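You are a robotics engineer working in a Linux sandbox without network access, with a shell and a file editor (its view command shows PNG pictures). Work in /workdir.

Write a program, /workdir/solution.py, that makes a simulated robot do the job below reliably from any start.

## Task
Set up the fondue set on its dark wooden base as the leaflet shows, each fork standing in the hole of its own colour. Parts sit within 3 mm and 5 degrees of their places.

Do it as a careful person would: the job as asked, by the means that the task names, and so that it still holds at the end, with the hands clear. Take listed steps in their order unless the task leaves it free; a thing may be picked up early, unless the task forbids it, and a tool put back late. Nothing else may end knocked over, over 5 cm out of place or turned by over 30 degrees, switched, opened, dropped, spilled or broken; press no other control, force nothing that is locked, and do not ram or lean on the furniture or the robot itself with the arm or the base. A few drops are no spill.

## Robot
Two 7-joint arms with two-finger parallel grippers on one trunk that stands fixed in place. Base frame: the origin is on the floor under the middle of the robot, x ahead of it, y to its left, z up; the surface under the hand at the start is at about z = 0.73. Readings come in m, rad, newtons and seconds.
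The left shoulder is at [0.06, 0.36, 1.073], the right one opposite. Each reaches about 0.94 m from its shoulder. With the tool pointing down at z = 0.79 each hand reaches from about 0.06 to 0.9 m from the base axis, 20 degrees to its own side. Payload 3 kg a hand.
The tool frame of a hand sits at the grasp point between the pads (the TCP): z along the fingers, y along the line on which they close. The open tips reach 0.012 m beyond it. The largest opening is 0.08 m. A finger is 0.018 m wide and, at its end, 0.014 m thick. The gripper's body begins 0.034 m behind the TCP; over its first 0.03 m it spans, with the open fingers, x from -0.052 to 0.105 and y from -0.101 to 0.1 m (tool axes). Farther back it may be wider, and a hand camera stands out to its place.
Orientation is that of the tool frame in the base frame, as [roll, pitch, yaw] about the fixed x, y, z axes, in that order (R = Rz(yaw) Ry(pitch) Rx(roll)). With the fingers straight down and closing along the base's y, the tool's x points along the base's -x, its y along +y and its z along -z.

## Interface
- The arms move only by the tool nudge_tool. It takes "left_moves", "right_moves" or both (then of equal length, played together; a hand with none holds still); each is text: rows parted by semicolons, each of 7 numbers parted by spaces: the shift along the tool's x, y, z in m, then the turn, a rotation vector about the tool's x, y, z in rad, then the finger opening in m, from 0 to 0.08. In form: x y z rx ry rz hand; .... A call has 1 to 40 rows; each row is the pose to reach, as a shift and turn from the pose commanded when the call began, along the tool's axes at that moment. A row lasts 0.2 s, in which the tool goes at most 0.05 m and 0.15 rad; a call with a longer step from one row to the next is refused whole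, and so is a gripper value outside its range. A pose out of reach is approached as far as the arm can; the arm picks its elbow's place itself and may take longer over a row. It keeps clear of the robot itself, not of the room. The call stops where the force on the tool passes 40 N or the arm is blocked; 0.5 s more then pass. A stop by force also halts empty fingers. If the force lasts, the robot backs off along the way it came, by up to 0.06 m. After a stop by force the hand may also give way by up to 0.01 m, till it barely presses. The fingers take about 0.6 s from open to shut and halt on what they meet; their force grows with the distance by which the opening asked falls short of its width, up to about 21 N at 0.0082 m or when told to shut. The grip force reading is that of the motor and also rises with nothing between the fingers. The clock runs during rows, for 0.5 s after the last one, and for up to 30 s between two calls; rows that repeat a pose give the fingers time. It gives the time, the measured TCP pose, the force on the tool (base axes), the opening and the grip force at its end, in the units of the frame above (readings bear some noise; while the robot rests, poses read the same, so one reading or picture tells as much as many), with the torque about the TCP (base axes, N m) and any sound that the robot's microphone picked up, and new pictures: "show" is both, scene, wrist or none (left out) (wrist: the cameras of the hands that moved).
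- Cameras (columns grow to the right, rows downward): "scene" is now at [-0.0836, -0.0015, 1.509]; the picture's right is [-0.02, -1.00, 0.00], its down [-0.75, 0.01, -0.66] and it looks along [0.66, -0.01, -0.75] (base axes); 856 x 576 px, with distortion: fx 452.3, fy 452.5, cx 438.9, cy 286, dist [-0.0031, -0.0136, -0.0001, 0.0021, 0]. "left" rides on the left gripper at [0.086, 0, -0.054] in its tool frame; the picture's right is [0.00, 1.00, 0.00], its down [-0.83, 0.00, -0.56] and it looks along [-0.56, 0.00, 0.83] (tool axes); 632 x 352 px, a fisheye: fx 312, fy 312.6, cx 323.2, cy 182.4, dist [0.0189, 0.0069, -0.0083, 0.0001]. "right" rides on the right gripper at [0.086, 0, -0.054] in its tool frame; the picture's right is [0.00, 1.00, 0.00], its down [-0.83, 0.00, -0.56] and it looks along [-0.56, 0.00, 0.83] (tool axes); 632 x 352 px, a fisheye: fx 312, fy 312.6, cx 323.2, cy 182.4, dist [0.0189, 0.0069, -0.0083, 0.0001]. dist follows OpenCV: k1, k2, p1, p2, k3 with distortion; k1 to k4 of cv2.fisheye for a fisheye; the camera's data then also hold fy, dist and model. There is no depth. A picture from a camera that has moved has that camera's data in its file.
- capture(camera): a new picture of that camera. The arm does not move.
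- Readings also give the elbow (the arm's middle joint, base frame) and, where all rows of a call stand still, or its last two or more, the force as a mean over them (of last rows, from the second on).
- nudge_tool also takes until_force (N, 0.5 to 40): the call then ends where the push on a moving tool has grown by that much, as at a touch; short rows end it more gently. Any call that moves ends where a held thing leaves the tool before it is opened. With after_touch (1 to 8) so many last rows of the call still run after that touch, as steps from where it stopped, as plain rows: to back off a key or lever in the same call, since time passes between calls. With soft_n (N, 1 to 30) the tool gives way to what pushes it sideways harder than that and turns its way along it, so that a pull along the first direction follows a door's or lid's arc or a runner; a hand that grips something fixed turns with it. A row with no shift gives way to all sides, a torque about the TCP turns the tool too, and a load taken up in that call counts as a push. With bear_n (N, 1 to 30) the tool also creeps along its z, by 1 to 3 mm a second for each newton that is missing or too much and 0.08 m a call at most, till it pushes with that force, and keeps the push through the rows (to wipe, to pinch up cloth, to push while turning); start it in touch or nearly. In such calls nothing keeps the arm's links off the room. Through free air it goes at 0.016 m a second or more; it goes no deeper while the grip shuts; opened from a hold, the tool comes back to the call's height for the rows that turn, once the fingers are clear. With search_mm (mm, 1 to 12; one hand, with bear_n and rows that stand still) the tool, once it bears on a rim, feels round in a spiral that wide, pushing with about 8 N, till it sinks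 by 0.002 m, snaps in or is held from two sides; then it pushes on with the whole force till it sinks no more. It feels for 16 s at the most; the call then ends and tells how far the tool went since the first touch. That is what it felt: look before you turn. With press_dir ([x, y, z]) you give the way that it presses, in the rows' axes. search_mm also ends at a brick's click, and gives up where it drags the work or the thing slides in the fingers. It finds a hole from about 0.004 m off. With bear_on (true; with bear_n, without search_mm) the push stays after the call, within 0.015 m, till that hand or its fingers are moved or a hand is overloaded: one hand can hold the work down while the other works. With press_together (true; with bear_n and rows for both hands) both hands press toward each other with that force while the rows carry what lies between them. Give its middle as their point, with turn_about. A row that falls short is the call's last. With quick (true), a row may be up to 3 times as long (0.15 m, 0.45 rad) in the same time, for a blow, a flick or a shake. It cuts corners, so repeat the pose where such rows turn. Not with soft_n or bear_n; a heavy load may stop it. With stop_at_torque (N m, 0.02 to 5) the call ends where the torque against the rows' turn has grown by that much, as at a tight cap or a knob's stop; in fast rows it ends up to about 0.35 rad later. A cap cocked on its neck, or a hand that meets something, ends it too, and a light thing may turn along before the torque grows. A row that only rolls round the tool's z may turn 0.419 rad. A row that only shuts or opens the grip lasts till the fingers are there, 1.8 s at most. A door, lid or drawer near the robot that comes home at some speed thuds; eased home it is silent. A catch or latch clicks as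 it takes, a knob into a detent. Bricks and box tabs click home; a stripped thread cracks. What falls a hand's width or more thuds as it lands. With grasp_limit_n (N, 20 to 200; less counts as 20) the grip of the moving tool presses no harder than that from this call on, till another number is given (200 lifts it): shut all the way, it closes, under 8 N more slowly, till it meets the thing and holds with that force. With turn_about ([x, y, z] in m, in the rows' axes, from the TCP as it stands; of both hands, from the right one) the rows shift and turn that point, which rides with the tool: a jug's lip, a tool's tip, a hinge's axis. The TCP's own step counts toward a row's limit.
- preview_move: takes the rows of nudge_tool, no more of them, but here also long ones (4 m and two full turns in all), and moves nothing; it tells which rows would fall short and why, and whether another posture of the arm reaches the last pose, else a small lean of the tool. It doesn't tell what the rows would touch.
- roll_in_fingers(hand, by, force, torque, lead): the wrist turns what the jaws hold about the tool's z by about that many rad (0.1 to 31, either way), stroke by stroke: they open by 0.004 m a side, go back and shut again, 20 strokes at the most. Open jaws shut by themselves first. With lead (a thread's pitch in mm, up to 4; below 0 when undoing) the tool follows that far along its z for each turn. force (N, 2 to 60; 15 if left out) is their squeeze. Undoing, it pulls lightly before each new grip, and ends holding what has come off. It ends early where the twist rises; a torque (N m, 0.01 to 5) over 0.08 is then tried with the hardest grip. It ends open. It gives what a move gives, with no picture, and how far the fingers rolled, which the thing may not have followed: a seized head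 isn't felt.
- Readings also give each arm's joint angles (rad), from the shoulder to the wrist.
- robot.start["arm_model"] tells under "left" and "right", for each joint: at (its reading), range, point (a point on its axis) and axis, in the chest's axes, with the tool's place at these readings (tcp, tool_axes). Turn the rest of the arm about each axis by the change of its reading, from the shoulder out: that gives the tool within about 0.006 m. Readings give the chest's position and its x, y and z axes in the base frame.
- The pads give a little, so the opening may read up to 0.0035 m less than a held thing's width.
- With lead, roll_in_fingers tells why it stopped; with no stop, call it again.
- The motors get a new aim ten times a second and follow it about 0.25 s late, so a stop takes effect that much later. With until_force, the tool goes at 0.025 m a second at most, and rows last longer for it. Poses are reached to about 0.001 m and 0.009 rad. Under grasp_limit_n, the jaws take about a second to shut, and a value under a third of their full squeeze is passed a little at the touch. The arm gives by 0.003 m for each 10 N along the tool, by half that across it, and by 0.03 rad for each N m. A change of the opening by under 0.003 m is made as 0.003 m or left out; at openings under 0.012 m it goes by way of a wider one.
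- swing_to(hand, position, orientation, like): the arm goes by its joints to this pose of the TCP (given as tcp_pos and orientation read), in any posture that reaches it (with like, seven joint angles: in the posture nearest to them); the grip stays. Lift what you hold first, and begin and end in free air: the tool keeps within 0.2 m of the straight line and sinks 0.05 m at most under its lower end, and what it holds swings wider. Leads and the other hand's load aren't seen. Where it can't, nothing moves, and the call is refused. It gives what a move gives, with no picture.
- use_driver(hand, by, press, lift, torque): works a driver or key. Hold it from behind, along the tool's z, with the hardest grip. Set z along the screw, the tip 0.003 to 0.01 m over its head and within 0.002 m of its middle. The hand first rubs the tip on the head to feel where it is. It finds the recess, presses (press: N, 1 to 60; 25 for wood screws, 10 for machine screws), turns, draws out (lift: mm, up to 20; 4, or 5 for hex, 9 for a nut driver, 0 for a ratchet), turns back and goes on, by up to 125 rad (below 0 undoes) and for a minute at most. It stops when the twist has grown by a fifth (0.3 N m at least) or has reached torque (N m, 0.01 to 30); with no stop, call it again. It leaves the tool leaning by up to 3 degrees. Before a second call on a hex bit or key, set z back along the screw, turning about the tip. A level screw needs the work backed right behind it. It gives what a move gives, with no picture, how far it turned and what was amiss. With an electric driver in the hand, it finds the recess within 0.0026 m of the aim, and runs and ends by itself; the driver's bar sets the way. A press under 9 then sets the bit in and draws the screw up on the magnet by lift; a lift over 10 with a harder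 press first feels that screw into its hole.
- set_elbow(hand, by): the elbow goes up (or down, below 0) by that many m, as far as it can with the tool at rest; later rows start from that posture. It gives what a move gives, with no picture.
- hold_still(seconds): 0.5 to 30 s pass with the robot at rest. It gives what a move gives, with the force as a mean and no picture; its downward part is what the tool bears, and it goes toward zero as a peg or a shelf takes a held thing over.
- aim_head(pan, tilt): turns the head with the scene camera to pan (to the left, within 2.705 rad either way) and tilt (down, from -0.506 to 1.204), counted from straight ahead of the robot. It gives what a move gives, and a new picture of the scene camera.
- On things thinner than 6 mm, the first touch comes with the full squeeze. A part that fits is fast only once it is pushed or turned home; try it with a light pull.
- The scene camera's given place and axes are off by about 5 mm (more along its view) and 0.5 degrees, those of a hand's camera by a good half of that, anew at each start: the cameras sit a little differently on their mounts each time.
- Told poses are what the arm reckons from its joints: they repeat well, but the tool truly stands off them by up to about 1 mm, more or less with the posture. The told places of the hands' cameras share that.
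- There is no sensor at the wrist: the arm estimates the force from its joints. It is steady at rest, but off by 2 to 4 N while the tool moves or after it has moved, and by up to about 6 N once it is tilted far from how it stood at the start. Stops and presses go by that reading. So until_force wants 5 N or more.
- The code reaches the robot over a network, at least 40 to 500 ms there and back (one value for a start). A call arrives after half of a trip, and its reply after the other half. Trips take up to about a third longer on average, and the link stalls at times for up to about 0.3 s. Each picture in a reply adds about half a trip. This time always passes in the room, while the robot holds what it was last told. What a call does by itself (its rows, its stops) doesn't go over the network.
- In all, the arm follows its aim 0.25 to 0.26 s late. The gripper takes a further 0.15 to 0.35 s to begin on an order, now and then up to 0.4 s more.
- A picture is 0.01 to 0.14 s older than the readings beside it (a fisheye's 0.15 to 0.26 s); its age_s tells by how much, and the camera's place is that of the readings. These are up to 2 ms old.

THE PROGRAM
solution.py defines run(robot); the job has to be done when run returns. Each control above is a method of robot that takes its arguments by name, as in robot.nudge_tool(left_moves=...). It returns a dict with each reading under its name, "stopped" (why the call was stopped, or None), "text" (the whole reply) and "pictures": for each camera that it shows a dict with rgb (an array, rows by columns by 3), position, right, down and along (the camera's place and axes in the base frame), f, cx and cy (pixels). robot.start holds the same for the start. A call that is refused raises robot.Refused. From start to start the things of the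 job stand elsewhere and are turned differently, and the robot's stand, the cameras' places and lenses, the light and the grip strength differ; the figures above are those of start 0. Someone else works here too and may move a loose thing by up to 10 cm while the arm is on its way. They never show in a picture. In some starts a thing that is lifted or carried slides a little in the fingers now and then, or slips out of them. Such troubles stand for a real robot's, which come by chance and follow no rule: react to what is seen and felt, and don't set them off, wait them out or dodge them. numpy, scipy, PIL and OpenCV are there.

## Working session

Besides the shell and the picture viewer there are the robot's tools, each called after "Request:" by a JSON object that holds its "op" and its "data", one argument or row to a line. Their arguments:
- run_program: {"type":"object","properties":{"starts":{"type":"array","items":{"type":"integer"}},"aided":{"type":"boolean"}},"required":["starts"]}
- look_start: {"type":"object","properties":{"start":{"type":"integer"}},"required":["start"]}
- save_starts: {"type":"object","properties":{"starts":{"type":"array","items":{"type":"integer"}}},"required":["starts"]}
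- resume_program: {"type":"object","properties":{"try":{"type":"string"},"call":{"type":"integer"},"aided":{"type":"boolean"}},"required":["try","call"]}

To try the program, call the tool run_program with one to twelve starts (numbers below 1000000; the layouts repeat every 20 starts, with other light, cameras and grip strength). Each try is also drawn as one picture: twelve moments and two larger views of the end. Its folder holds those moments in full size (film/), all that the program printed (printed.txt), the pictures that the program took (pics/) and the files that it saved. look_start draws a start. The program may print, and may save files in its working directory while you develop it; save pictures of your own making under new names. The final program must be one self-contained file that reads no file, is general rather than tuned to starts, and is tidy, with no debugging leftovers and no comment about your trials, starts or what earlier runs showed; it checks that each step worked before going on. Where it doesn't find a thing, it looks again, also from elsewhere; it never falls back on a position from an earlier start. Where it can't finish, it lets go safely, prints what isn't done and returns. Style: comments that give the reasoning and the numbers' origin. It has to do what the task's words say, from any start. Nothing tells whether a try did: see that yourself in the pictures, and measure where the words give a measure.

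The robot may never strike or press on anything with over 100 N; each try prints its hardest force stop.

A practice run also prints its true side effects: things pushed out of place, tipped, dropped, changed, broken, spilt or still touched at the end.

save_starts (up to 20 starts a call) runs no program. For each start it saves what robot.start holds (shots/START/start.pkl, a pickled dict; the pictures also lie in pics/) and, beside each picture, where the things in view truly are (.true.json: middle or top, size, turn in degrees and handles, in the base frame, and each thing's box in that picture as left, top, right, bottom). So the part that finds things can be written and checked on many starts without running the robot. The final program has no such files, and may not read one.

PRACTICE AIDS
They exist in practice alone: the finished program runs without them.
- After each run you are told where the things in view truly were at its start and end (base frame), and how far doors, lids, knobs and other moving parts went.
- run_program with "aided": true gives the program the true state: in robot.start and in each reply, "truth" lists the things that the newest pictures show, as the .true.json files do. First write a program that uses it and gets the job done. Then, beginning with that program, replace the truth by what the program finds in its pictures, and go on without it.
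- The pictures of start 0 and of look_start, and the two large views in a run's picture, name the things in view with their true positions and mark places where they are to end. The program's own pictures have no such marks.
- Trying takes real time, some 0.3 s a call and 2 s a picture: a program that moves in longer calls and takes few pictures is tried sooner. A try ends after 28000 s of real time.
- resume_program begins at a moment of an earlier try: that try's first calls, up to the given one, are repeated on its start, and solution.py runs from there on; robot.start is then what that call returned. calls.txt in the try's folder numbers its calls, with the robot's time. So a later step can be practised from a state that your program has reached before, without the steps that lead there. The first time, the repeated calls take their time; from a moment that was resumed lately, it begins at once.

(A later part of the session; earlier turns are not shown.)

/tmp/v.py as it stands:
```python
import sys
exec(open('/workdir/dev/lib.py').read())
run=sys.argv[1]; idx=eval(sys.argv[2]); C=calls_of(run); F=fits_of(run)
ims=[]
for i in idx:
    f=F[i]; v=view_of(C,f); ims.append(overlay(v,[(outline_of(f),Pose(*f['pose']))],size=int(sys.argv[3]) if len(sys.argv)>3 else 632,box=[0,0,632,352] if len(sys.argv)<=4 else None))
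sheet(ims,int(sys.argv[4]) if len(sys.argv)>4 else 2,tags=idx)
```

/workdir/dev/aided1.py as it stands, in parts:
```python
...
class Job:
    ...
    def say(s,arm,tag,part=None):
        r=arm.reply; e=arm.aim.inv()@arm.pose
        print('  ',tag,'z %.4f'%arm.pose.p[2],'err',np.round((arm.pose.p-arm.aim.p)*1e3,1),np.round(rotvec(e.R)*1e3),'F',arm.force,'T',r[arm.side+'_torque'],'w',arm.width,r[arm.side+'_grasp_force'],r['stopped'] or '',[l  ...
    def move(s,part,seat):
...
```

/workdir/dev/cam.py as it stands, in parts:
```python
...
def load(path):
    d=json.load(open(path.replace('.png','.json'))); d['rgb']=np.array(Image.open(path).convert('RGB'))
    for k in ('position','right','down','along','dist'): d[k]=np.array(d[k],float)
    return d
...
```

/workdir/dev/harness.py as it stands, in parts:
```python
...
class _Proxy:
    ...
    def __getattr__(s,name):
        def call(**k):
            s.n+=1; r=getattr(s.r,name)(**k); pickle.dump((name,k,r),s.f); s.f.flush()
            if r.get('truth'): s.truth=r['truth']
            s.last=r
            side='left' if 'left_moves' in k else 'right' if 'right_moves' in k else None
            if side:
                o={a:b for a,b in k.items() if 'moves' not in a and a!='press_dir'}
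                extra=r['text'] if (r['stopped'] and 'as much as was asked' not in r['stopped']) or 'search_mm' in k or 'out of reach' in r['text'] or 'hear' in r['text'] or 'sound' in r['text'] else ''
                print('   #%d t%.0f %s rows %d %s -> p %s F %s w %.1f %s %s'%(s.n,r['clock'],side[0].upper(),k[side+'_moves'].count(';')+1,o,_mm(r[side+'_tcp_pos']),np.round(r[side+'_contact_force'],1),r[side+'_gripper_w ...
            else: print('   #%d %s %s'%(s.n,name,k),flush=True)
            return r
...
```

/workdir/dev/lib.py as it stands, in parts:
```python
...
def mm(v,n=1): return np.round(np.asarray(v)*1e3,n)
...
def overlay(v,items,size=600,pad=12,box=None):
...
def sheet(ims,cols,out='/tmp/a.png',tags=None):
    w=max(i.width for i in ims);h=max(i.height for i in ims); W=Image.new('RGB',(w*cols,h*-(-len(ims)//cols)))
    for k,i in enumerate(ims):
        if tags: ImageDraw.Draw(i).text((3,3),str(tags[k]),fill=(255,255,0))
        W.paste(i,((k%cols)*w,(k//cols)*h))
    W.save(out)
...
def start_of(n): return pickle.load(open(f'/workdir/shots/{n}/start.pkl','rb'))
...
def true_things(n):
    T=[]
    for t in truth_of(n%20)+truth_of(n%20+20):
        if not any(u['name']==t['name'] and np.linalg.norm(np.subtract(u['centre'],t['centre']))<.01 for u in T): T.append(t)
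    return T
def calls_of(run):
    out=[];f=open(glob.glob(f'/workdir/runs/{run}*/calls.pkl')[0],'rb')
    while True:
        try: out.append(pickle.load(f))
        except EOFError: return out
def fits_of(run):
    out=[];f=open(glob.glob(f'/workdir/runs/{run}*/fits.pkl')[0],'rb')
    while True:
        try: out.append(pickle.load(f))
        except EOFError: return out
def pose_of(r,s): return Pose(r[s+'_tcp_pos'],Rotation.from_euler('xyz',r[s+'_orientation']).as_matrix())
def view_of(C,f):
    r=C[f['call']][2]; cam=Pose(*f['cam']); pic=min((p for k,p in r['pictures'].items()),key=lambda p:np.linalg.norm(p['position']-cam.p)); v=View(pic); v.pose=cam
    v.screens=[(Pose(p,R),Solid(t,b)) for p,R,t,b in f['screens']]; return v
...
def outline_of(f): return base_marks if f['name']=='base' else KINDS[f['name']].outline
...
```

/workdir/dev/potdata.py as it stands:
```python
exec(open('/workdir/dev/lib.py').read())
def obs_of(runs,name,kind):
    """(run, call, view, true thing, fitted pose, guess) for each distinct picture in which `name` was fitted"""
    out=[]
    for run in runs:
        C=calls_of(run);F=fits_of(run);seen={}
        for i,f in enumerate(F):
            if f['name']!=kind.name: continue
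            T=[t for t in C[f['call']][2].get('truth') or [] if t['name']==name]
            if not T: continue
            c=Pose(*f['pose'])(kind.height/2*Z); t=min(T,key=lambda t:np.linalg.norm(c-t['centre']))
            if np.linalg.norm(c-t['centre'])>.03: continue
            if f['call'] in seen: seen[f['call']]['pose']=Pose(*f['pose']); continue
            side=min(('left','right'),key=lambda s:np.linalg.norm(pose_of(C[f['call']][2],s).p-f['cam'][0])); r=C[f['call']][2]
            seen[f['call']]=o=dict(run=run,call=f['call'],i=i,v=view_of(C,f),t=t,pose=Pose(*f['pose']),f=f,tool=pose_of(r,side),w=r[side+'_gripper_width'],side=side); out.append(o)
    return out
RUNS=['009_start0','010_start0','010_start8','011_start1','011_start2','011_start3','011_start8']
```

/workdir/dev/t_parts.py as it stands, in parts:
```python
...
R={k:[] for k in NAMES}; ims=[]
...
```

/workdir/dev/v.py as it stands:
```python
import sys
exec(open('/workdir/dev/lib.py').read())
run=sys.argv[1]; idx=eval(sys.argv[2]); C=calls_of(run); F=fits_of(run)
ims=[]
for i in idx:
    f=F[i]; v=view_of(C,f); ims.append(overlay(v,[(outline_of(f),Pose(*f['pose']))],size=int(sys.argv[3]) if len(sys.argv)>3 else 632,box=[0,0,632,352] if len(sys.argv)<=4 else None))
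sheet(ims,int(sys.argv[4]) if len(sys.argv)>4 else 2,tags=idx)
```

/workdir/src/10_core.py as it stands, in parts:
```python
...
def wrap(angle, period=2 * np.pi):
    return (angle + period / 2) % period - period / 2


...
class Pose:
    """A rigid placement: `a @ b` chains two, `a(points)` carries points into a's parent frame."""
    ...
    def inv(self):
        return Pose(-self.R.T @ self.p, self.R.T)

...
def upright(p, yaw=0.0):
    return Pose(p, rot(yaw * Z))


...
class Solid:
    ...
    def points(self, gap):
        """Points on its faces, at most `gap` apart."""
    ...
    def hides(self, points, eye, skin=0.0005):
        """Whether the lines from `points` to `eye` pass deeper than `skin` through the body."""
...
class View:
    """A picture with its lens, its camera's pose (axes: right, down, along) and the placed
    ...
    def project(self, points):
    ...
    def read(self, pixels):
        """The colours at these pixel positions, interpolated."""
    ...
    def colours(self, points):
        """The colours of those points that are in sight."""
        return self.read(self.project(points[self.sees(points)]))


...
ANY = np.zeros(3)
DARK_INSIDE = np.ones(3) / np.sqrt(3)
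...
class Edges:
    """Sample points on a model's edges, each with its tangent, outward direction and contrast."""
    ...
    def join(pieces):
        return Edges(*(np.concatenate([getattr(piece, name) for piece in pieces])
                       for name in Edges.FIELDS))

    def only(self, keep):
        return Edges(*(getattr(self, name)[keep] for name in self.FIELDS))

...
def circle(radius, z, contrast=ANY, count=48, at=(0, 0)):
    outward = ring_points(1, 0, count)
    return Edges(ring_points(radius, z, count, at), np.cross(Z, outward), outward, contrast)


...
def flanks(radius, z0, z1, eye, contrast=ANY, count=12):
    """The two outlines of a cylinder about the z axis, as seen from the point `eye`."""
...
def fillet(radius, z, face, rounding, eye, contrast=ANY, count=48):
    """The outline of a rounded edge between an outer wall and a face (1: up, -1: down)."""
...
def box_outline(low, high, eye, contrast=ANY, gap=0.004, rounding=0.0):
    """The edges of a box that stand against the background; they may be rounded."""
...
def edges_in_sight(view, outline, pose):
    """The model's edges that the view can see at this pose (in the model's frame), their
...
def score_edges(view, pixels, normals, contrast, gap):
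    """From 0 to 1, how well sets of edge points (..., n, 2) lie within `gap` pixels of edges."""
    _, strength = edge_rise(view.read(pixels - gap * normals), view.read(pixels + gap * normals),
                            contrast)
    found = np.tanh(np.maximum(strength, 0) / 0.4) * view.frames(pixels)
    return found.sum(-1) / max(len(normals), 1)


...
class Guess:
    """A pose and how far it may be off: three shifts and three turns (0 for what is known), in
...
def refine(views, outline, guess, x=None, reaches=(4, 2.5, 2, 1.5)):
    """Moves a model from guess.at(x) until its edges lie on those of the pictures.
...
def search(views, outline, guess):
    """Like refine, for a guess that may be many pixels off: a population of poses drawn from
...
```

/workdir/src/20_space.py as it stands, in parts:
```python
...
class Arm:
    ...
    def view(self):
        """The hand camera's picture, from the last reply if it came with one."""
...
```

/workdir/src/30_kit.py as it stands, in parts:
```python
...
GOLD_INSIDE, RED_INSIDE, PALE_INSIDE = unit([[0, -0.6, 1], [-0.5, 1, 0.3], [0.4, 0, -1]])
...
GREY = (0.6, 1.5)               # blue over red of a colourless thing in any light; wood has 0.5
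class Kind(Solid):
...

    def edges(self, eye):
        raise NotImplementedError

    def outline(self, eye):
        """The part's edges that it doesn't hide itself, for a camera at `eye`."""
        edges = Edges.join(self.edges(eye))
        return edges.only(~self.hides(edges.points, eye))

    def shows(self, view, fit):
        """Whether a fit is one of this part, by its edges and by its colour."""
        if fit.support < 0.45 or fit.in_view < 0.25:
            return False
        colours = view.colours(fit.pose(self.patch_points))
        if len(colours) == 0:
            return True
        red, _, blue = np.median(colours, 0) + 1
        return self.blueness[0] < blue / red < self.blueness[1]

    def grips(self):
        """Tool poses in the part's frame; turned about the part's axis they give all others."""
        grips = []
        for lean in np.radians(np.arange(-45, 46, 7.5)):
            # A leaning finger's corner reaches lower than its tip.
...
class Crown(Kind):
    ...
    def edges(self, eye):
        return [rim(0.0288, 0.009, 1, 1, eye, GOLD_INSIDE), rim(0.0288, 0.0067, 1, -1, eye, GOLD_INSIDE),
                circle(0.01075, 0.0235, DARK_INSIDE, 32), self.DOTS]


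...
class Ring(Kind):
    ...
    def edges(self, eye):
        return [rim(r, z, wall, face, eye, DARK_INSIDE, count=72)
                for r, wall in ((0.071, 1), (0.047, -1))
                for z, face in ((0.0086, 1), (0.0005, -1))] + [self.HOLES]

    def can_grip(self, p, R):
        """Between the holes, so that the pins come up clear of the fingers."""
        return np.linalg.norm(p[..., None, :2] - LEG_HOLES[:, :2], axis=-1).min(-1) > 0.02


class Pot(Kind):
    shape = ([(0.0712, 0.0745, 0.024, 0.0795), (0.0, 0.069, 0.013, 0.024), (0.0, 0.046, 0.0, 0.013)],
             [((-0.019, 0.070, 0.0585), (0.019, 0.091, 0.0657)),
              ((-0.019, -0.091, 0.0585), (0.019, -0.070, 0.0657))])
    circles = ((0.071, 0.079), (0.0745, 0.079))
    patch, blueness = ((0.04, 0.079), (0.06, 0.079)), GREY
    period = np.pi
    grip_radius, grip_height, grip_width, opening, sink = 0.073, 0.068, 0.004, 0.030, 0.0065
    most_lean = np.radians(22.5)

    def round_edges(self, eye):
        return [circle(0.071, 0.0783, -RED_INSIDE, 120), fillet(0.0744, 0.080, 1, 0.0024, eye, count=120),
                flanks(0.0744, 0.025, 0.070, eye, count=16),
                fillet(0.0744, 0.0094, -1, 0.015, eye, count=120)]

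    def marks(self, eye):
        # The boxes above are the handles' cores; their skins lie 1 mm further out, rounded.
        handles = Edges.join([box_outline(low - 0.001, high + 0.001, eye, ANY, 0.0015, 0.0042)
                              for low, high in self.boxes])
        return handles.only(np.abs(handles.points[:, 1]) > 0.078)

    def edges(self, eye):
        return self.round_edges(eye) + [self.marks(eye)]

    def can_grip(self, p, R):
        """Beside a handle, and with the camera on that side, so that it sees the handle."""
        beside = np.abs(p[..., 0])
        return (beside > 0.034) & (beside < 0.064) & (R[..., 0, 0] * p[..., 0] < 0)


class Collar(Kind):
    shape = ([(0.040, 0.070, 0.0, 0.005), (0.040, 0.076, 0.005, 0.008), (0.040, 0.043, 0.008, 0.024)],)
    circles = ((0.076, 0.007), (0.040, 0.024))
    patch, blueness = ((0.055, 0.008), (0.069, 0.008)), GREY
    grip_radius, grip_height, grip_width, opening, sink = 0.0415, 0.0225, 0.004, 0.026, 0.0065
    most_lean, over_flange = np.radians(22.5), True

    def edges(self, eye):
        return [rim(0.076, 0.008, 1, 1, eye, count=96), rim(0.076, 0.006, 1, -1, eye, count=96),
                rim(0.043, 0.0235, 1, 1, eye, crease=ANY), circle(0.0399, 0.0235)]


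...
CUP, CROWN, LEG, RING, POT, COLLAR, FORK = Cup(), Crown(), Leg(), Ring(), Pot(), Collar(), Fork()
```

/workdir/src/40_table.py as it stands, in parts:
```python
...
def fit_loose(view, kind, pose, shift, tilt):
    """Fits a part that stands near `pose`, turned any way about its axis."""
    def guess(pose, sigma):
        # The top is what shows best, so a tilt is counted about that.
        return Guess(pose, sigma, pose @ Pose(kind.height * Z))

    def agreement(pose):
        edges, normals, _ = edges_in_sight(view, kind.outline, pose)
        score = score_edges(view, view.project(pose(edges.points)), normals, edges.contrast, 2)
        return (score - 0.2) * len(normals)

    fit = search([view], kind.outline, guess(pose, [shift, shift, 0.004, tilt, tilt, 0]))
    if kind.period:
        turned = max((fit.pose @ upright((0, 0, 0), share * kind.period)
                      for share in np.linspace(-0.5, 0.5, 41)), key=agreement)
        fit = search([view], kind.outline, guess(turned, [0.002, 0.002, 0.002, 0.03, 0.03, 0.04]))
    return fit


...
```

```bash
cd /workdir && python - <<'E'
s=open('src/30_kit.py').read()
a=s.index('class Pot(Kind):'); b=s.index('class Collar(Kind):')
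s=s[:a]+'''class Pot(Kind):
    shape = ([(0.0712, 0.0745, 0.024, 0.079), (0.0, 0.069, 0.013, 0.024), (0.0, 0.046, 0.0, 0.013)],
             [((-0.019, 0.070, 0.058), (0.019, 0.091, 0.0652)),
              ((-0.019, -0.091, 0.058), (0.019, -0.070, 0.0652))])
    circles = ((0.071, 0.079), (0.0745, 0.079))
    patch, blueness = ((0.04, 0.079), (0.06, 0.079)), GREY
    period = np.pi
    grip_radius, grip_height, grip_width, opening, sink = 0.073, 0.068, 0.004, 0.030, 0.0065
    most_lean = np.radians(22.5)

    def edges(self, eye):
        return [circle(0.071, 0.0778, -RED_INSIDE, 120), fillet(0.0744, 0.0795, 1, 0.0024, eye, count=120),
                flanks(0.0744, 0.025, 0.070, eye, count=16),
                fillet(0.0744, 0.009, -1, 0.015, eye, count=120)]

    def marks(self, eye):
        # The boxes above are the handles' cores; their skins lie 1 mm further out, rounded.
        handles = Edges.join([box_outline(low - 0.001, high + 0.001, eye, HC, 0.0015, 0.0042)
                              for low, high in self.boxes])
        return [handles.only(np.abs(handles.points[:, 1]) > 0.078)]

    def can_grip(self, p, R):
        """Beside a handle, and with the camera on that side, so that it sees the handle."""
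        beside = np.abs(p[..., 0])
        return (beside > 0.034) & (beside < 0.064) & (R[..., 0, 0] * p[..., 0] < 0)


HC=ANY
'''+s[b:]
s=s.replace('''    def edges(self, eye):
        raise NotImplementedError

    def outline(self, eye):
        """The part's edges that it doesn't hide itself, for a camera at `eye`."""
        edges = Edges.join(self.edges(eye))
        return edges.only(~self.hides(edges.points, eye))
''','''    def edges(self, eye):
        """The edges of its body, for a camera at `eye`."""
        raise NotImplementedError

    def marks(self, eye):
        """Further edges, which tell how a round body is turned."""
        return []

    def unhidden(self, pieces, eye):
        edges = Edges.join(pieces)
        return edges.only(~self.hides(edges.points, eye))

    def outline(self, eye):
        return self.unhidden(self.edges(eye) + self.marks(eye), eye)

    def marks_seen(self, view, pose):
        """Evidence for the turn: the points of its marks that lie on edges of the picture, less
        the third of all those in sight that would do so by chance."""
        edges, normals, _ = edges_in_sight(view, lambda eye: self.unhidden(self.marks(eye), eye), pose)
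        score = score_edges(view, view.project(pose(edges.points)), normals, edges.contrast, 1.5)
        return (score - 0.33) * len(normals)
''')
s=s.replace('''circle(0.01075, 0.0235, DARK_INSIDE, 32), self.DOTS]
''','''circle(0.01075, 0.0235, DARK_INSIDE, 32)]

    def marks(self, eye):
        return [self.DOTS]
''')
s=s.replace('''for z, face in ((0.0086, 1), (0.0005, -1))] + [self.HOLES]
''','''for z, face in ((0.0086, 1), (0.0005, -1))]

    def marks(self, eye):
        return [self.HOLES]
''')
open('src/30_kit.py','w').write(s)
s=open('src/40_table.py').read()
a=s.index('    def agreement(pose):'); b=s.index('        fit = search([view], kind.outline, guess(turned')
s=s[:a]+'''    fit = search([view], lambda eye: kind.unhidden(kind.edges(eye), eye),
                 guess(pose, [shift, shift, 0.004, tilt, tilt, 0]))
    if kind.period:
        # Steps of 1 mm at its rim, which is two or three pixels in a close view.
        turns = np.arange(-kind.period / 2, kind.period / 2, 0.001 / kind.radius)
        turned = max((fit.pose @ upright((0, 0, 0), turn) for turn in turns),
                     key=lambda pose: kind.marks_seen(view, pose))
'''+s[b:]
open('src/40_table.py','w').write(s)
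E
cat dev/t_parts.py; cat > /tmp/t.py <<'E'
exec(open('/workdir/dev/potdata.py').read())
O=[o for o in obs_of(RUNS,'cheese pot',POT) if o['w']>.02]
for nm,HC in (('any',ANY),('red',RED_INSIDE)):
    print(nm); rng=np.random.default_rng(0); out=[]
    for o in O:
        P=upright(o['t']['centre'],1.)@Pose(-.0395*Z+rng.normal(size=3)*.002); f=fit_loose(o['v'],POT,P,.005,.1)
        out.append('%.0f/%.0f'%(np.degrees(wrap(f.pose.yaw-np.radians(o['t']['yaw']),np.pi)),POT.marks_seen(o['v'],f.pose)))
    print(' close',' '.join(out)); out=[]
    for n in range(40):
        v=View(start_of(n)['pictures']['scene']); t=[t for t in true_things(n) if t['name']=='cheese pot']
        t=[t for t in json.load(open(f'/workdir/shots/{n}/pics/000_scene.true.json'))['things'] if t['name']=='cheese pot']
        if not t: continue
        t=t[0]; f=fit_loose(v,POT,upright(t['centre'],1.)@Pose(-.0395*Z),.008,.1)
        out.append('%d:%.0f/%.0f/%.2f'%(n,np.degrees(wrap(f.pose.yaw-np.radians(t['yaw']),np.pi)),POT.marks_seen(v,f.pose),f.support))
    print(' head',' '.join(out))
E
time python /tmp/t.py
```

```text
exec(open('/workdir/dev/lib.py').read())
R={k:[] for k in NAMES}; ims=[]
for n in eval(sys.argv[1]):
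    t0=time.time(); st=start_of(n); v=View(st['pictures']['scene']); f=find_base(v); T=Table(f.pose,find_leaflet(v,f.pose)); tb=true_base(n); line_=[]
    for name in ('burner crown','pot ring','splash collar','cheese pot','burner cup'):
        k=NAMES[name]; part=Part(k); T.parts.append(part); ok=T.find(v,part); t=[t for t in true_things(n) if t['name']==name][0]
        if not ok: line_.append(k.name+' MISSING'); continue
        P=tb@part.pose; c=np.median(v.colours((T.base@part.pose)(k.patch_points)),0)+1
        line_.append('%s %.0f/%.0f/%.0f b%.2f'%(k.name,1e3*np.linalg.norm(P(k.height/2*Z)-t['centre']),np.degrees(P.tilt)-t['tilt'],np.degrees(wrap(P.yaw-np.radians(t['yaw']),k.period or 1e-9)),c[2]/c[0]))
    T.parts+=[Part(LEG,Pose(p)) for p in LEG_SLOTS]+[Part(FORK,Pose(p)) for p in FORK_SLOTS]
    T.note_clutter(v); t1=time.time(); H=T.heights()
    print(n,mm(T.leaflet.p[:2],0),' | '.join(line_),'%.1fs %.2fs'%(t1-t0,time.time()-t1),flush=True)
    if len(ims)<6:
        p=v.read(v.project(HeightMap.places(.73))); h=np.clip((H.heights-.725)/.1,0,1)[...,None]**.6*255*np.ones(3); ims.append(Image.fromarray(np.hstack([a[60:470,90:660][::-1,::-1] for a in (p,h)]).astype(np.uint8)).resize((948,341)))
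sheet(ims,2)
any
 close 0/19 0/16 0/13 0/13 -0/14 0/15 0/14 0/16 0/11 -0/13 0/19 0/14 0/32 0/9 0/12 0/10 0/13 -4/9 0/15 0/32 0/29 0/17 -0/14 -1/15 -1/31 -1/27 -1/29 0/23 -0/27 -0/26 -1/26 -0/17 1/9 -0/21 0/9 -0/14 46/3 56/4 74/6 20/3 -84/13 -1/17 -1/18 0/16 0/16 -1/21 -2/20 62/15 -0/14
 head 0:-2/31/0.75 1:3/20/0.67 2:0/16/0.70 3:0/32/0.74 4:-1/33/0.87 5:1/28/0.73 6:-0/31/0.74 7:4/14/0.67 8:1/28/0.73 9:-1/21/0.68 10:-0/17/0.65 11:1/10/0.58 12:1/25/0.76 13:-1/28/0.73 14:0/37/0.84 15:-3/31/0.74 16:-16/12/0.74 17:-1/22/0.78 18:1/15/0.73 19:1/22/0.71 20:1/32/0.80 21:2/6/0.57 22:-1/24/0.77 23:-1/27/0.84 24:-0/37/0.83 25:-0/34/0.83 26:-0/35/0.80 27:23/21/0.46 28:59/22/0.54 29:-2/24/0.72 30:-1/15/0.65 31:2/14/0.58 32:2/22/0.76 33:-1/35/0.81 34:1/33/0.76 35:-3/32/0.77 36:-21/20/0.78 37:-1/25/0.71 38:2/17/0.62 39:-0/22/0.75
red
 close 0/16 1/10 1/8 -0/9 0/3 1/9 1/8 1/9 1/5 0/8 0/15 1/8 -36/0 0/2 0/6 0/5 -1/3 -4/6 -48/0 0/9 0/22 37/-1 0/8 0/6 0/16 -1/21 -1/21 -2/12 -0/18 -0/17 -1/14 -1/14 1/7 -0/15 0/3 -9/2 -1/0 -5/-0 -14/-0 -11/-0 -84/2 -1/6 -1/10 0/12 0/13 -1/16 -2/15 58/2 -34/2
 head 0:-0/19/0.72 1:8/1/0.62 2:-13/-0/0.71 3:86/6/0.71 4:-1/20/0.84 5:-22/1/0.59 6:-18/4/0.65 7:-65/0/0.68 8:58/2/0.64 9:-0/11/0.64 10:60/5/0.67 11:-35/0/0.52 12:-0/14/0.78 13:23/3/0.65 14:1/9/0.74 15:-49/2/0.66 16:69/3/0.69 17:-42/7/0.69 18:-77/3/0.68 19:56/6/0.62 20:1/21/0.79 21:-81/-3/0.60 22:-47/-6/0.73 23:54/5/0.77 24:-0/22/0.81 25:0/27/0.82 26:1/11/0.65 27:-55/-4/0.43 28:60/11/0.54 29:22/12/0.65 30:58/-1/0.63 31:-35/1/0.57 32:1/8/0.77 33:1/13/0.79 34:1/5/0.65 35:47/-1/0.66 36:69/-2/0.76 37:-44/7/0.56 38:-76/4/0.64 39:0/6/0.72
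real	2m9.426s
user	2m8.916s
sys	0m0.990s
```

```bash
cd /workdir && cat > /tmp/t.py <<'E'
exec(open('/workdir/dev/potdata.py').read())
O=obs_of(RUNS,'cheese pot',POT)
def ev(v,pose):
    fit=refine([v],lambda e:POT.unhidden(POT.marks(e),e),Guess(pose,[0,0,0,0,0,.002]),reaches=(1.5,)); e,n,_=edges_in_sight(v,lambda e:POT.unhidden(POT.marks(e),e),pose)
    top=np.array([[x,s*y,.0662] for x in np.linspace(-.013,.013,5) for y in (.080,.085) for s in (1,-1)]); top=top[~POT.hides(top,pose.inv()(v.pose.p))]; c=v.colours(pose(top))+1
    return fit.support,len(n),(np.median(c[:,0]/c[:,1]) if len(c) else 0),(np.median((c[:,0]*c[:,2]/c[:,1]**2)) if len(c) else 0)
for k,o in enumerate(O):
    if k%4: continue
    P=upright(o['t']['centre'],np.radians(o['t']['yaw']))@Pose(-.0395*Z); v=o['v']
    f=search([v],POT.outline,Guess(P,[.002,.002,.002,.03,.03,.01])); t=ev(v,f.pose)
    fl=[ev(v,f.pose@upright((0,0,0),a)) for a in np.radians(np.arange(35,145,1.5))]; b=max(fl,key=lambda r:r[0]*(r[1]>15))
    print(k,'w%.0f'%(o['w']*1e3),'true sup %.2f n %d rg %.2f rb/gg %.2f'%t,'| false sup %.2f n %d rg %.2f rb/gg %.2f'%b)
E
time python /tmp/t.py
```

```text
0 w30 true sup 0.86 n 38 rg 3.01 rb/gg 2.38 | false sup 0.27 n 36 rg 1.31 rb/gg 0.80
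4 w5 true sup 1.00 n 37 rg 2.80 rb/gg 2.28 | false sup 0.28 n 18 rg 0.00 rb/gg 0.00
8 w5 true sup 0.95 n 37 rg 2.79 rb/gg 2.30 | false sup 0.14 n 21 rg 0.00 rb/gg 0.00
12 w5 true sup 1.00 n 37 rg 2.75 rb/gg 2.21 | false sup 0.16 n 20 rg 0.00 rb/gg 0.00
16 w5 true sup 0.81 n 37 rg 2.83 rb/gg 2.32 | false sup 0.20 n 20 rg 0.00 rb/gg 0.00
20 w30 true sup 0.95 n 37 rg 2.98 rb/gg 2.29 | false sup 0.36 n 60 rg 1.28 rb/gg 1.00
24 w5 true sup 0.84 n 37 rg 2.85 rb/gg 2.32 | false sup 0.25 n 20 rg 0.00 rb/gg 0.00
28 w30 true sup 0.84 n 37 rg 3.01 rb/gg 2.33 | false sup 0.37 n 27 rg 1.33 rb/gg 1.06
32 w5 true sup 0.97 n 37 rg 2.75 rb/gg 2.28 | false sup 0.10 n 25 rg 1.14 rb/gg 0.95
36 w5 true sup 0.99 n 37 rg 2.75 rb/gg 2.28 | false sup 0.15 n 19 rg 0.00 rb/gg 0.00
40 w30 true sup 0.63 n 32 rg 2.75 rb/gg 2.40 | false sup 0.14 n 60 rg 1.00 rb/gg 0.87
44 w4 true sup 0.65 n 37 rg 3.04 rb/gg 2.37 | false sup 0.25 n 22 rg 1.10 rb/gg 0.98
48 w4 true sup 0.83 n 37 rg 3.54 rb/gg 2.61 | false sup 0.45 n 23 rg 1.15 rb/gg 0.99
52 w4 true sup 0.84 n 37 rg 3.73 rb/gg 2.75 | false sup 0.26 n 23 rg 1.11 rb/gg 0.97
56 w30 true sup 0.68 n 30 rg 1.34 rb/gg 1.37 | false sup 0.19 n 37 rg 1.12 rb/gg 0.90
60 w4 true sup 0.70 n 37 rg 3.58 rb/gg 2.67 | false sup 0.30 n 18 rg 0.00 rb/gg 0.00
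64 w30 true sup 0.62 n 37 rg 1.36 rb/gg 1.39 | false sup 0.19 n 37 rg 1.12 rb/gg 0.90
68 w6 true sup 0.68 n 37 rg 3.90 rb/gg 2.69 | false sup 0.25 n 17 rg 0.00 rb/gg 0.00
72 w30 true sup 0.64 n 63 rg 2.25 rb/gg 1.93 | false sup 0.27 n 37 rg 0.77 rb/gg 0.65
76 w4 true sup 0.79 n 38 rg 2.68 rb/gg 2.29 | false sup 0.19 n 17 rg 1.15 rb/gg 0.87
80 w4 true sup 0.84 n 37 rg 2.58 rb/gg 2.20 | false sup 0.07 n 18 rg 1.26 rb/gg 0.87
84 w4 true sup 0.00 n 0 rg 1.07 rb/gg 1.07 | false sup 0.13 n 31 rg 1.16 rb/gg 0.97
88 w30 true sup 0.95 n 66 rg 1.57 rb/gg 1.51 | false sup 0.22 n 18 rg 1.26 rb/gg 1.03
92 w4 true sup 0.00 n 0 rg 0.00 rb/gg 0.00 | false sup 0.13 n 23 rg 0.00 rb/gg 0.00
96 w30 true sup 0.78 n 52 rg 2.16 rb/gg 1.89 | false sup 0.25 n 60 rg 1.24 rb/gg 0.93
100 w5 true sup 0.00 n 0 rg 0.00 rb/gg 0.00 | false sup 0.26 n 38 rg 2.63 rb/gg 1.61
104 w5 true sup 0.00 n 0 rg 0.00 rb/gg 0.00 | false sup 0.19 n 37 rg 2.04 rb/gg 1.34
108 w30 true sup 0.85 n 57 rg 2.17 rb/gg 1.95 | false sup 0.27 n 57 rg 1.22 rb/gg 0.93
112 w4 true sup 1.00 n 6 rg 2.52 rb/gg 2.16 | false sup 0.12 n 21 rg 0.00 rb/gg 0.00
116 w4 true sup 1.00 n 35 rg 2.64 rb/gg 2.19 | false sup 0.12 n 37 rg 1.14 rb/gg 1.01
120 w44 true sup 0.60 n 44 rg 1.36 rb/gg 1.42 | false sup 0.33 n 59 rg 2.51 rb/gg 1.66
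124 w4 true sup 0.64 n 18 rg 3.35 rb/gg 2.71 | false sup 0.19 n 26 rg 1.23 rb/gg 1.02
128 w30 true sup 1.00 n 15 rg 1.74 rb/gg 1.65 | false sup 0.30 n 60 rg 1.33 rb/gg 1.08
132 w4 true sup 1.00 n 14 rg 2.15 rb/gg 1.97 | false sup 0.24 n 37 rg 2.12 rb/gg 1.29
136 w4 true sup 1.00 n 14 rg 2.17 rb/gg 2.00 | false sup 0.21 n 38 rg 2.05 rb/gg 1.42
140 w4 true sup 1.00 n 14 rg 2.12 rb/gg 2.01 | false sup 0.20 n 38 rg 2.03 rb/gg 1.39
144 w4 true sup 0.82 n 11 rg 2.24 rb/gg 2.05 | false sup 0.13 n 20 rg 0.00 rb/gg 0.00
148 w30 true sup 0.96 n 26 rg 1.78 rb/gg 1.71 | false sup 0.27 n 60 rg 1.21 rb/gg 0.92
152 w4 true sup 1.00 n 13 rg 1.51 rb/gg 1.49 | false sup 0.19 n 37 rg 1.57 rb/gg 1.15
156 w30 true sup 1.00 n 31 rg 1.72 rb/gg 1.66 | false sup 0.24 n 60 rg 1.22 rb/gg 0.90
160 w4 true sup 0.97 n 37 rg 1.39 rb/gg 1.33 | false sup 0.11 n 34 rg 1.23 rb/gg 0.92
real	0m31.723s
user	0m30.802s
sys	0m0.808s
```

```bash
cd /workdir && grep -n "left the tool" runs/011_start1/printed.txt | cut -c1-200; python - <<'E'
exec(open('/workdir/dev/lib.py').read())
C=calls_of('011_start1')
for i,(n,k,r) in enumerate(C):
    if r.get('stopped') and 'left' in r['stopped']:
        s='left' if 'left_moves' in k else 'right'
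        print(i,k); print(r['text'][-400:]); 
        for j in (i-1,i,i+1,i+2): print(j,C[j][2]['clock'],mm(C[j][2][s+'_tcp_pos']),C[j][2][s+'_gripper_width'],C[j][2][s+'_grasp_force'],[ (t['name'],t['centre'],t['tilt']) for t in C[j][2].get('truth') or [] if np.linalg.norm(np.subtract(t['centre'],C[j][2][s+'_tcp_pos'])[:2])<.07 and ('ring' in t['name'] or 'fork' in t['name'])][:2])
E
for r in 010_start0 011_start1 011_start2 011_start3 011_start8; do echo $r; grep -A2 "^PICK" runs/$r/printed.txt >/dev/null; awk '/^PICK/{p=$2;c=0} /^   #/{c++; if(p!="" && (c==2||c==3||c==4)){for(i=1;i<=NF;i++) if($i=="w") w[c]=$(i+1); if(c==4){printf "%s %s/%s/%s; ",p,w[2],w[3],w[4]; p=""}}}' runs/$r/printed.txt; echo; done
```

```text
204:ring: stopped in row 4 (right hand): the held thing left the tool; the commanded pose is now the measured one
516:fork: stopped in row 6 (right hand): the held thing left the tool; the commanded pose is now the measured one
536:TROUBLES ['#74 stopped in row 4 (right hand): the held thing left the tool; the comma', '#116 the pot does not go in', '#131 the pot is not seen in the fingers', '#192 stopped in row 6 (right hand
74 {'right_moves': '-0.000018 -0.000047 -0.006125 0.000000 0.000000 0.000000 0.000000;-0.000037 -0.000093 -0.012250 0.000000 0.000000 0.000000 0.000000;-0.000055 -0.000140 -0.018374 0.000000 0.000000 0.000000 0.000000;-0.000073 -0.000186 -0.024499 0.000000 0.000000 0.000000 0.000000'}
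t angles: [-0.063, 1.091, -0.236, 1.133, 0.251, 0.951, 1.117]
right_elbow: [0.376, -0.399, 1.148]
right joints allow a turn about the tool's z of: [1.047, -5.236]
chest position: [-0.0, 0.0001, 1.073]
chest axes: [[1.0, 0.0, 0.0], [0.0, 1.0, 0.0], [0.0, 0.0, 1.0]]
head pan, tilt: [-0.255, 0.869]
stopped in row 4 (right hand): the held thing left the tool; the commanded pose is now the measured one
73 195.9 [ 803.6 -522.5  754.5] 0.0235 42.1 [('pot ring', [0.746, -0.528, 0.752], 0)]
74 197.2 [ 803.4 -522.6  780.3] 0.0 32.5 [('pot ring', [0.745, -0.529, 0.751], 0)]
75 199.0 [ 803.2 -522.6  780.1] 0.0439 0.0 [('pot ring', [0.745, -0.529, 0.751], 0)]
76 201.6 [ 803.  -522.7  850.5] 0.0439 0.0 [('pot ring', [0.745, -0.529, 0.751], 0)]
192 {'right_moves': '-0.000079 -0.000061 -0.007142 0.000000 0.000000 0.000000 0.000000;-0.000157 -0.000123 -0.014284 0.000000 0.000000 0.000000 0.000000;-0.000236 -0.000184 -0.021426 0.000000 0.000000 0.000000 0.000000;-0.000314 -0.000245 -0.028569 0.000000 0.000000 0.000000 0.000000;-0.000393 -0.000307 -0.035711 0.000000 0.000000 0.000000 0.000000;-0.000471 -0.000368 -0.042853 0.000000 0.000000 0.000000 0.000000;-0.000550 -0.000430 -0.049995 0.000000 0.000000 0.000000 0.000000'}
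t angles: [0.756, 0.794, 0.108, 1.175, -0.098, 1.178, 0.871]
right_elbow: [0.26, -0.1599, 1.2359]
right joints allow a turn about the tool's z of: [1.396, -4.712]
chest position: [-0.0, 0.0001, 1.073]
chest axes: [[1.0, 0.0, 0.0], [0.0, 1.0, 0.0], [0.0, 0.0, 1.0]]
head pan, tilt: [-0.255, 0.869]
stopped in row 6 (right hand): the held thing left the tool; the commanded pose is now the measured one
191 534.4 [575.  194.7 915.7] 0.008 41.6 [('fondue fork', [0.575, 0.195, 0.836], 0)]
192 536.0 [575.1 194.4 957.7] 0.0 32.5 [('fondue fork', [0.575, 0.195, 0.836], 0)]
193 537.8 [575.1 194.4 957.3] 0.0221 0.0 [('fondue fork', [0.575, 0.195, 0.836], 0)]
194 540.4 [ 575.   194.6 1027.6] 0.0221 0.1 [('fondue fork', [0.575, 0.195, 0.836], 0)]
010_start0
cup 55.9/55.9/55.9; crown 29.1/29.1/29.1; leg 14.8/14.8/14.8; leg 14.8/14.8/14.8; leg 14.8/14.8/14.8; ring 24.5/24.5/24.5; pot 4.4/4.6/4.6; collar 4.4/4.4/4.4; fork 8.0/8.0/8.0; fork 8.0/8.0/8.0; fork 8.0/8.0/8.0; fork 8.0/8.0/8.0; fork 8.0/8.0/8.0; fork 8.0/8.0/8.0; fork 8.0/8.0/8.0; fork 8.0/8.0/8.0; 
011_start1
cup 55.4/55.4/55.4; crown 27.9/27.9/27.9; leg 14.7/14.7/14.7; leg 14.7/14.7/14.7; leg 14.7/14.7/14.7; ring 23.5/0.0/43.9; ring 23.5/23.5/23.5; pot 5.5/5.7/4.2; pot 4.0/4.0/4.0; pot 5.3/5.3/5.5; collar 4.2/4.2/4.0; fork 8.0/8.0/8.0; fork 8.0/8.0/8.0; fork 8.0/0.0/22.1; 
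011_start2
cup 54.2/54.2/53.9; crown 0.0/51.4/51.4; crown 29.0/29.0/29.0; leg 14.7/14.7/14.7; leg 14.7/14.7/14.7; leg 15.0/15.0/14.7; ring 23.1/23.1/23.1; pot 3.8/3.8/3.8; pot 4.2/3.8/3.8; pot 3.8/3.8/3.8; pot 5.3/5.3/5.3; pot 4.2/3.8/3.8; 
011_start3
cup 55.4/55.4/55.4; crown 29.2/29.2/29.2; leg 14.8/14.8/14.8; leg 14.8/14.8/14.8; leg 14.8/14.8/14.8; ring 22.3/22.3/22.3; pot 4.0/4.0/4.0; collar 4.3/4.3/4.3; collar 3.2/3.2/3.2; collar 1.8/25.9/25.9; collar 3.6/3.6/3.6; fork 7.9/7.9/7.9; fork 7.9/7.9/7.9; fork 7.9/7.2/7.6; 
011_start8
cup 55.0/55.0/55.0; crown 27.3/27.3/27.3; crown 27.3/27.3/27.3; leg 15.0/15.0/15.0; leg 15.0/15.0/15.0; leg 15.0/15.0/15.0; ring 24.6/24.5/24.5; pot 4.1/3.9/3.9; pot 4.2/3.9/3.9; pot 4.1/3.9/3.9; pot 4.3/4.1/4.1; pot 4.1/3.9/3.9; 
```

```bash
cd /workdir
python - <<'E'
exec(open('/workdir/dev/lib.py').read())
C=calls_of('011_start3');F=fits_of('011_start3')
ims=[]
for i in (146,155):
    f=F[i]; v=view_of(C,f); print(f['name'],f['call']); ims.append(overlay(v,[],size=500,box=[243,0,403,352])); ims.append(overlay(v,[(outline_of(f),Pose(*f['pose']))],size=500,box=[243,0,403,352]))
sheet(ims,4)
E
```

```text
fork 165
fork 176
```

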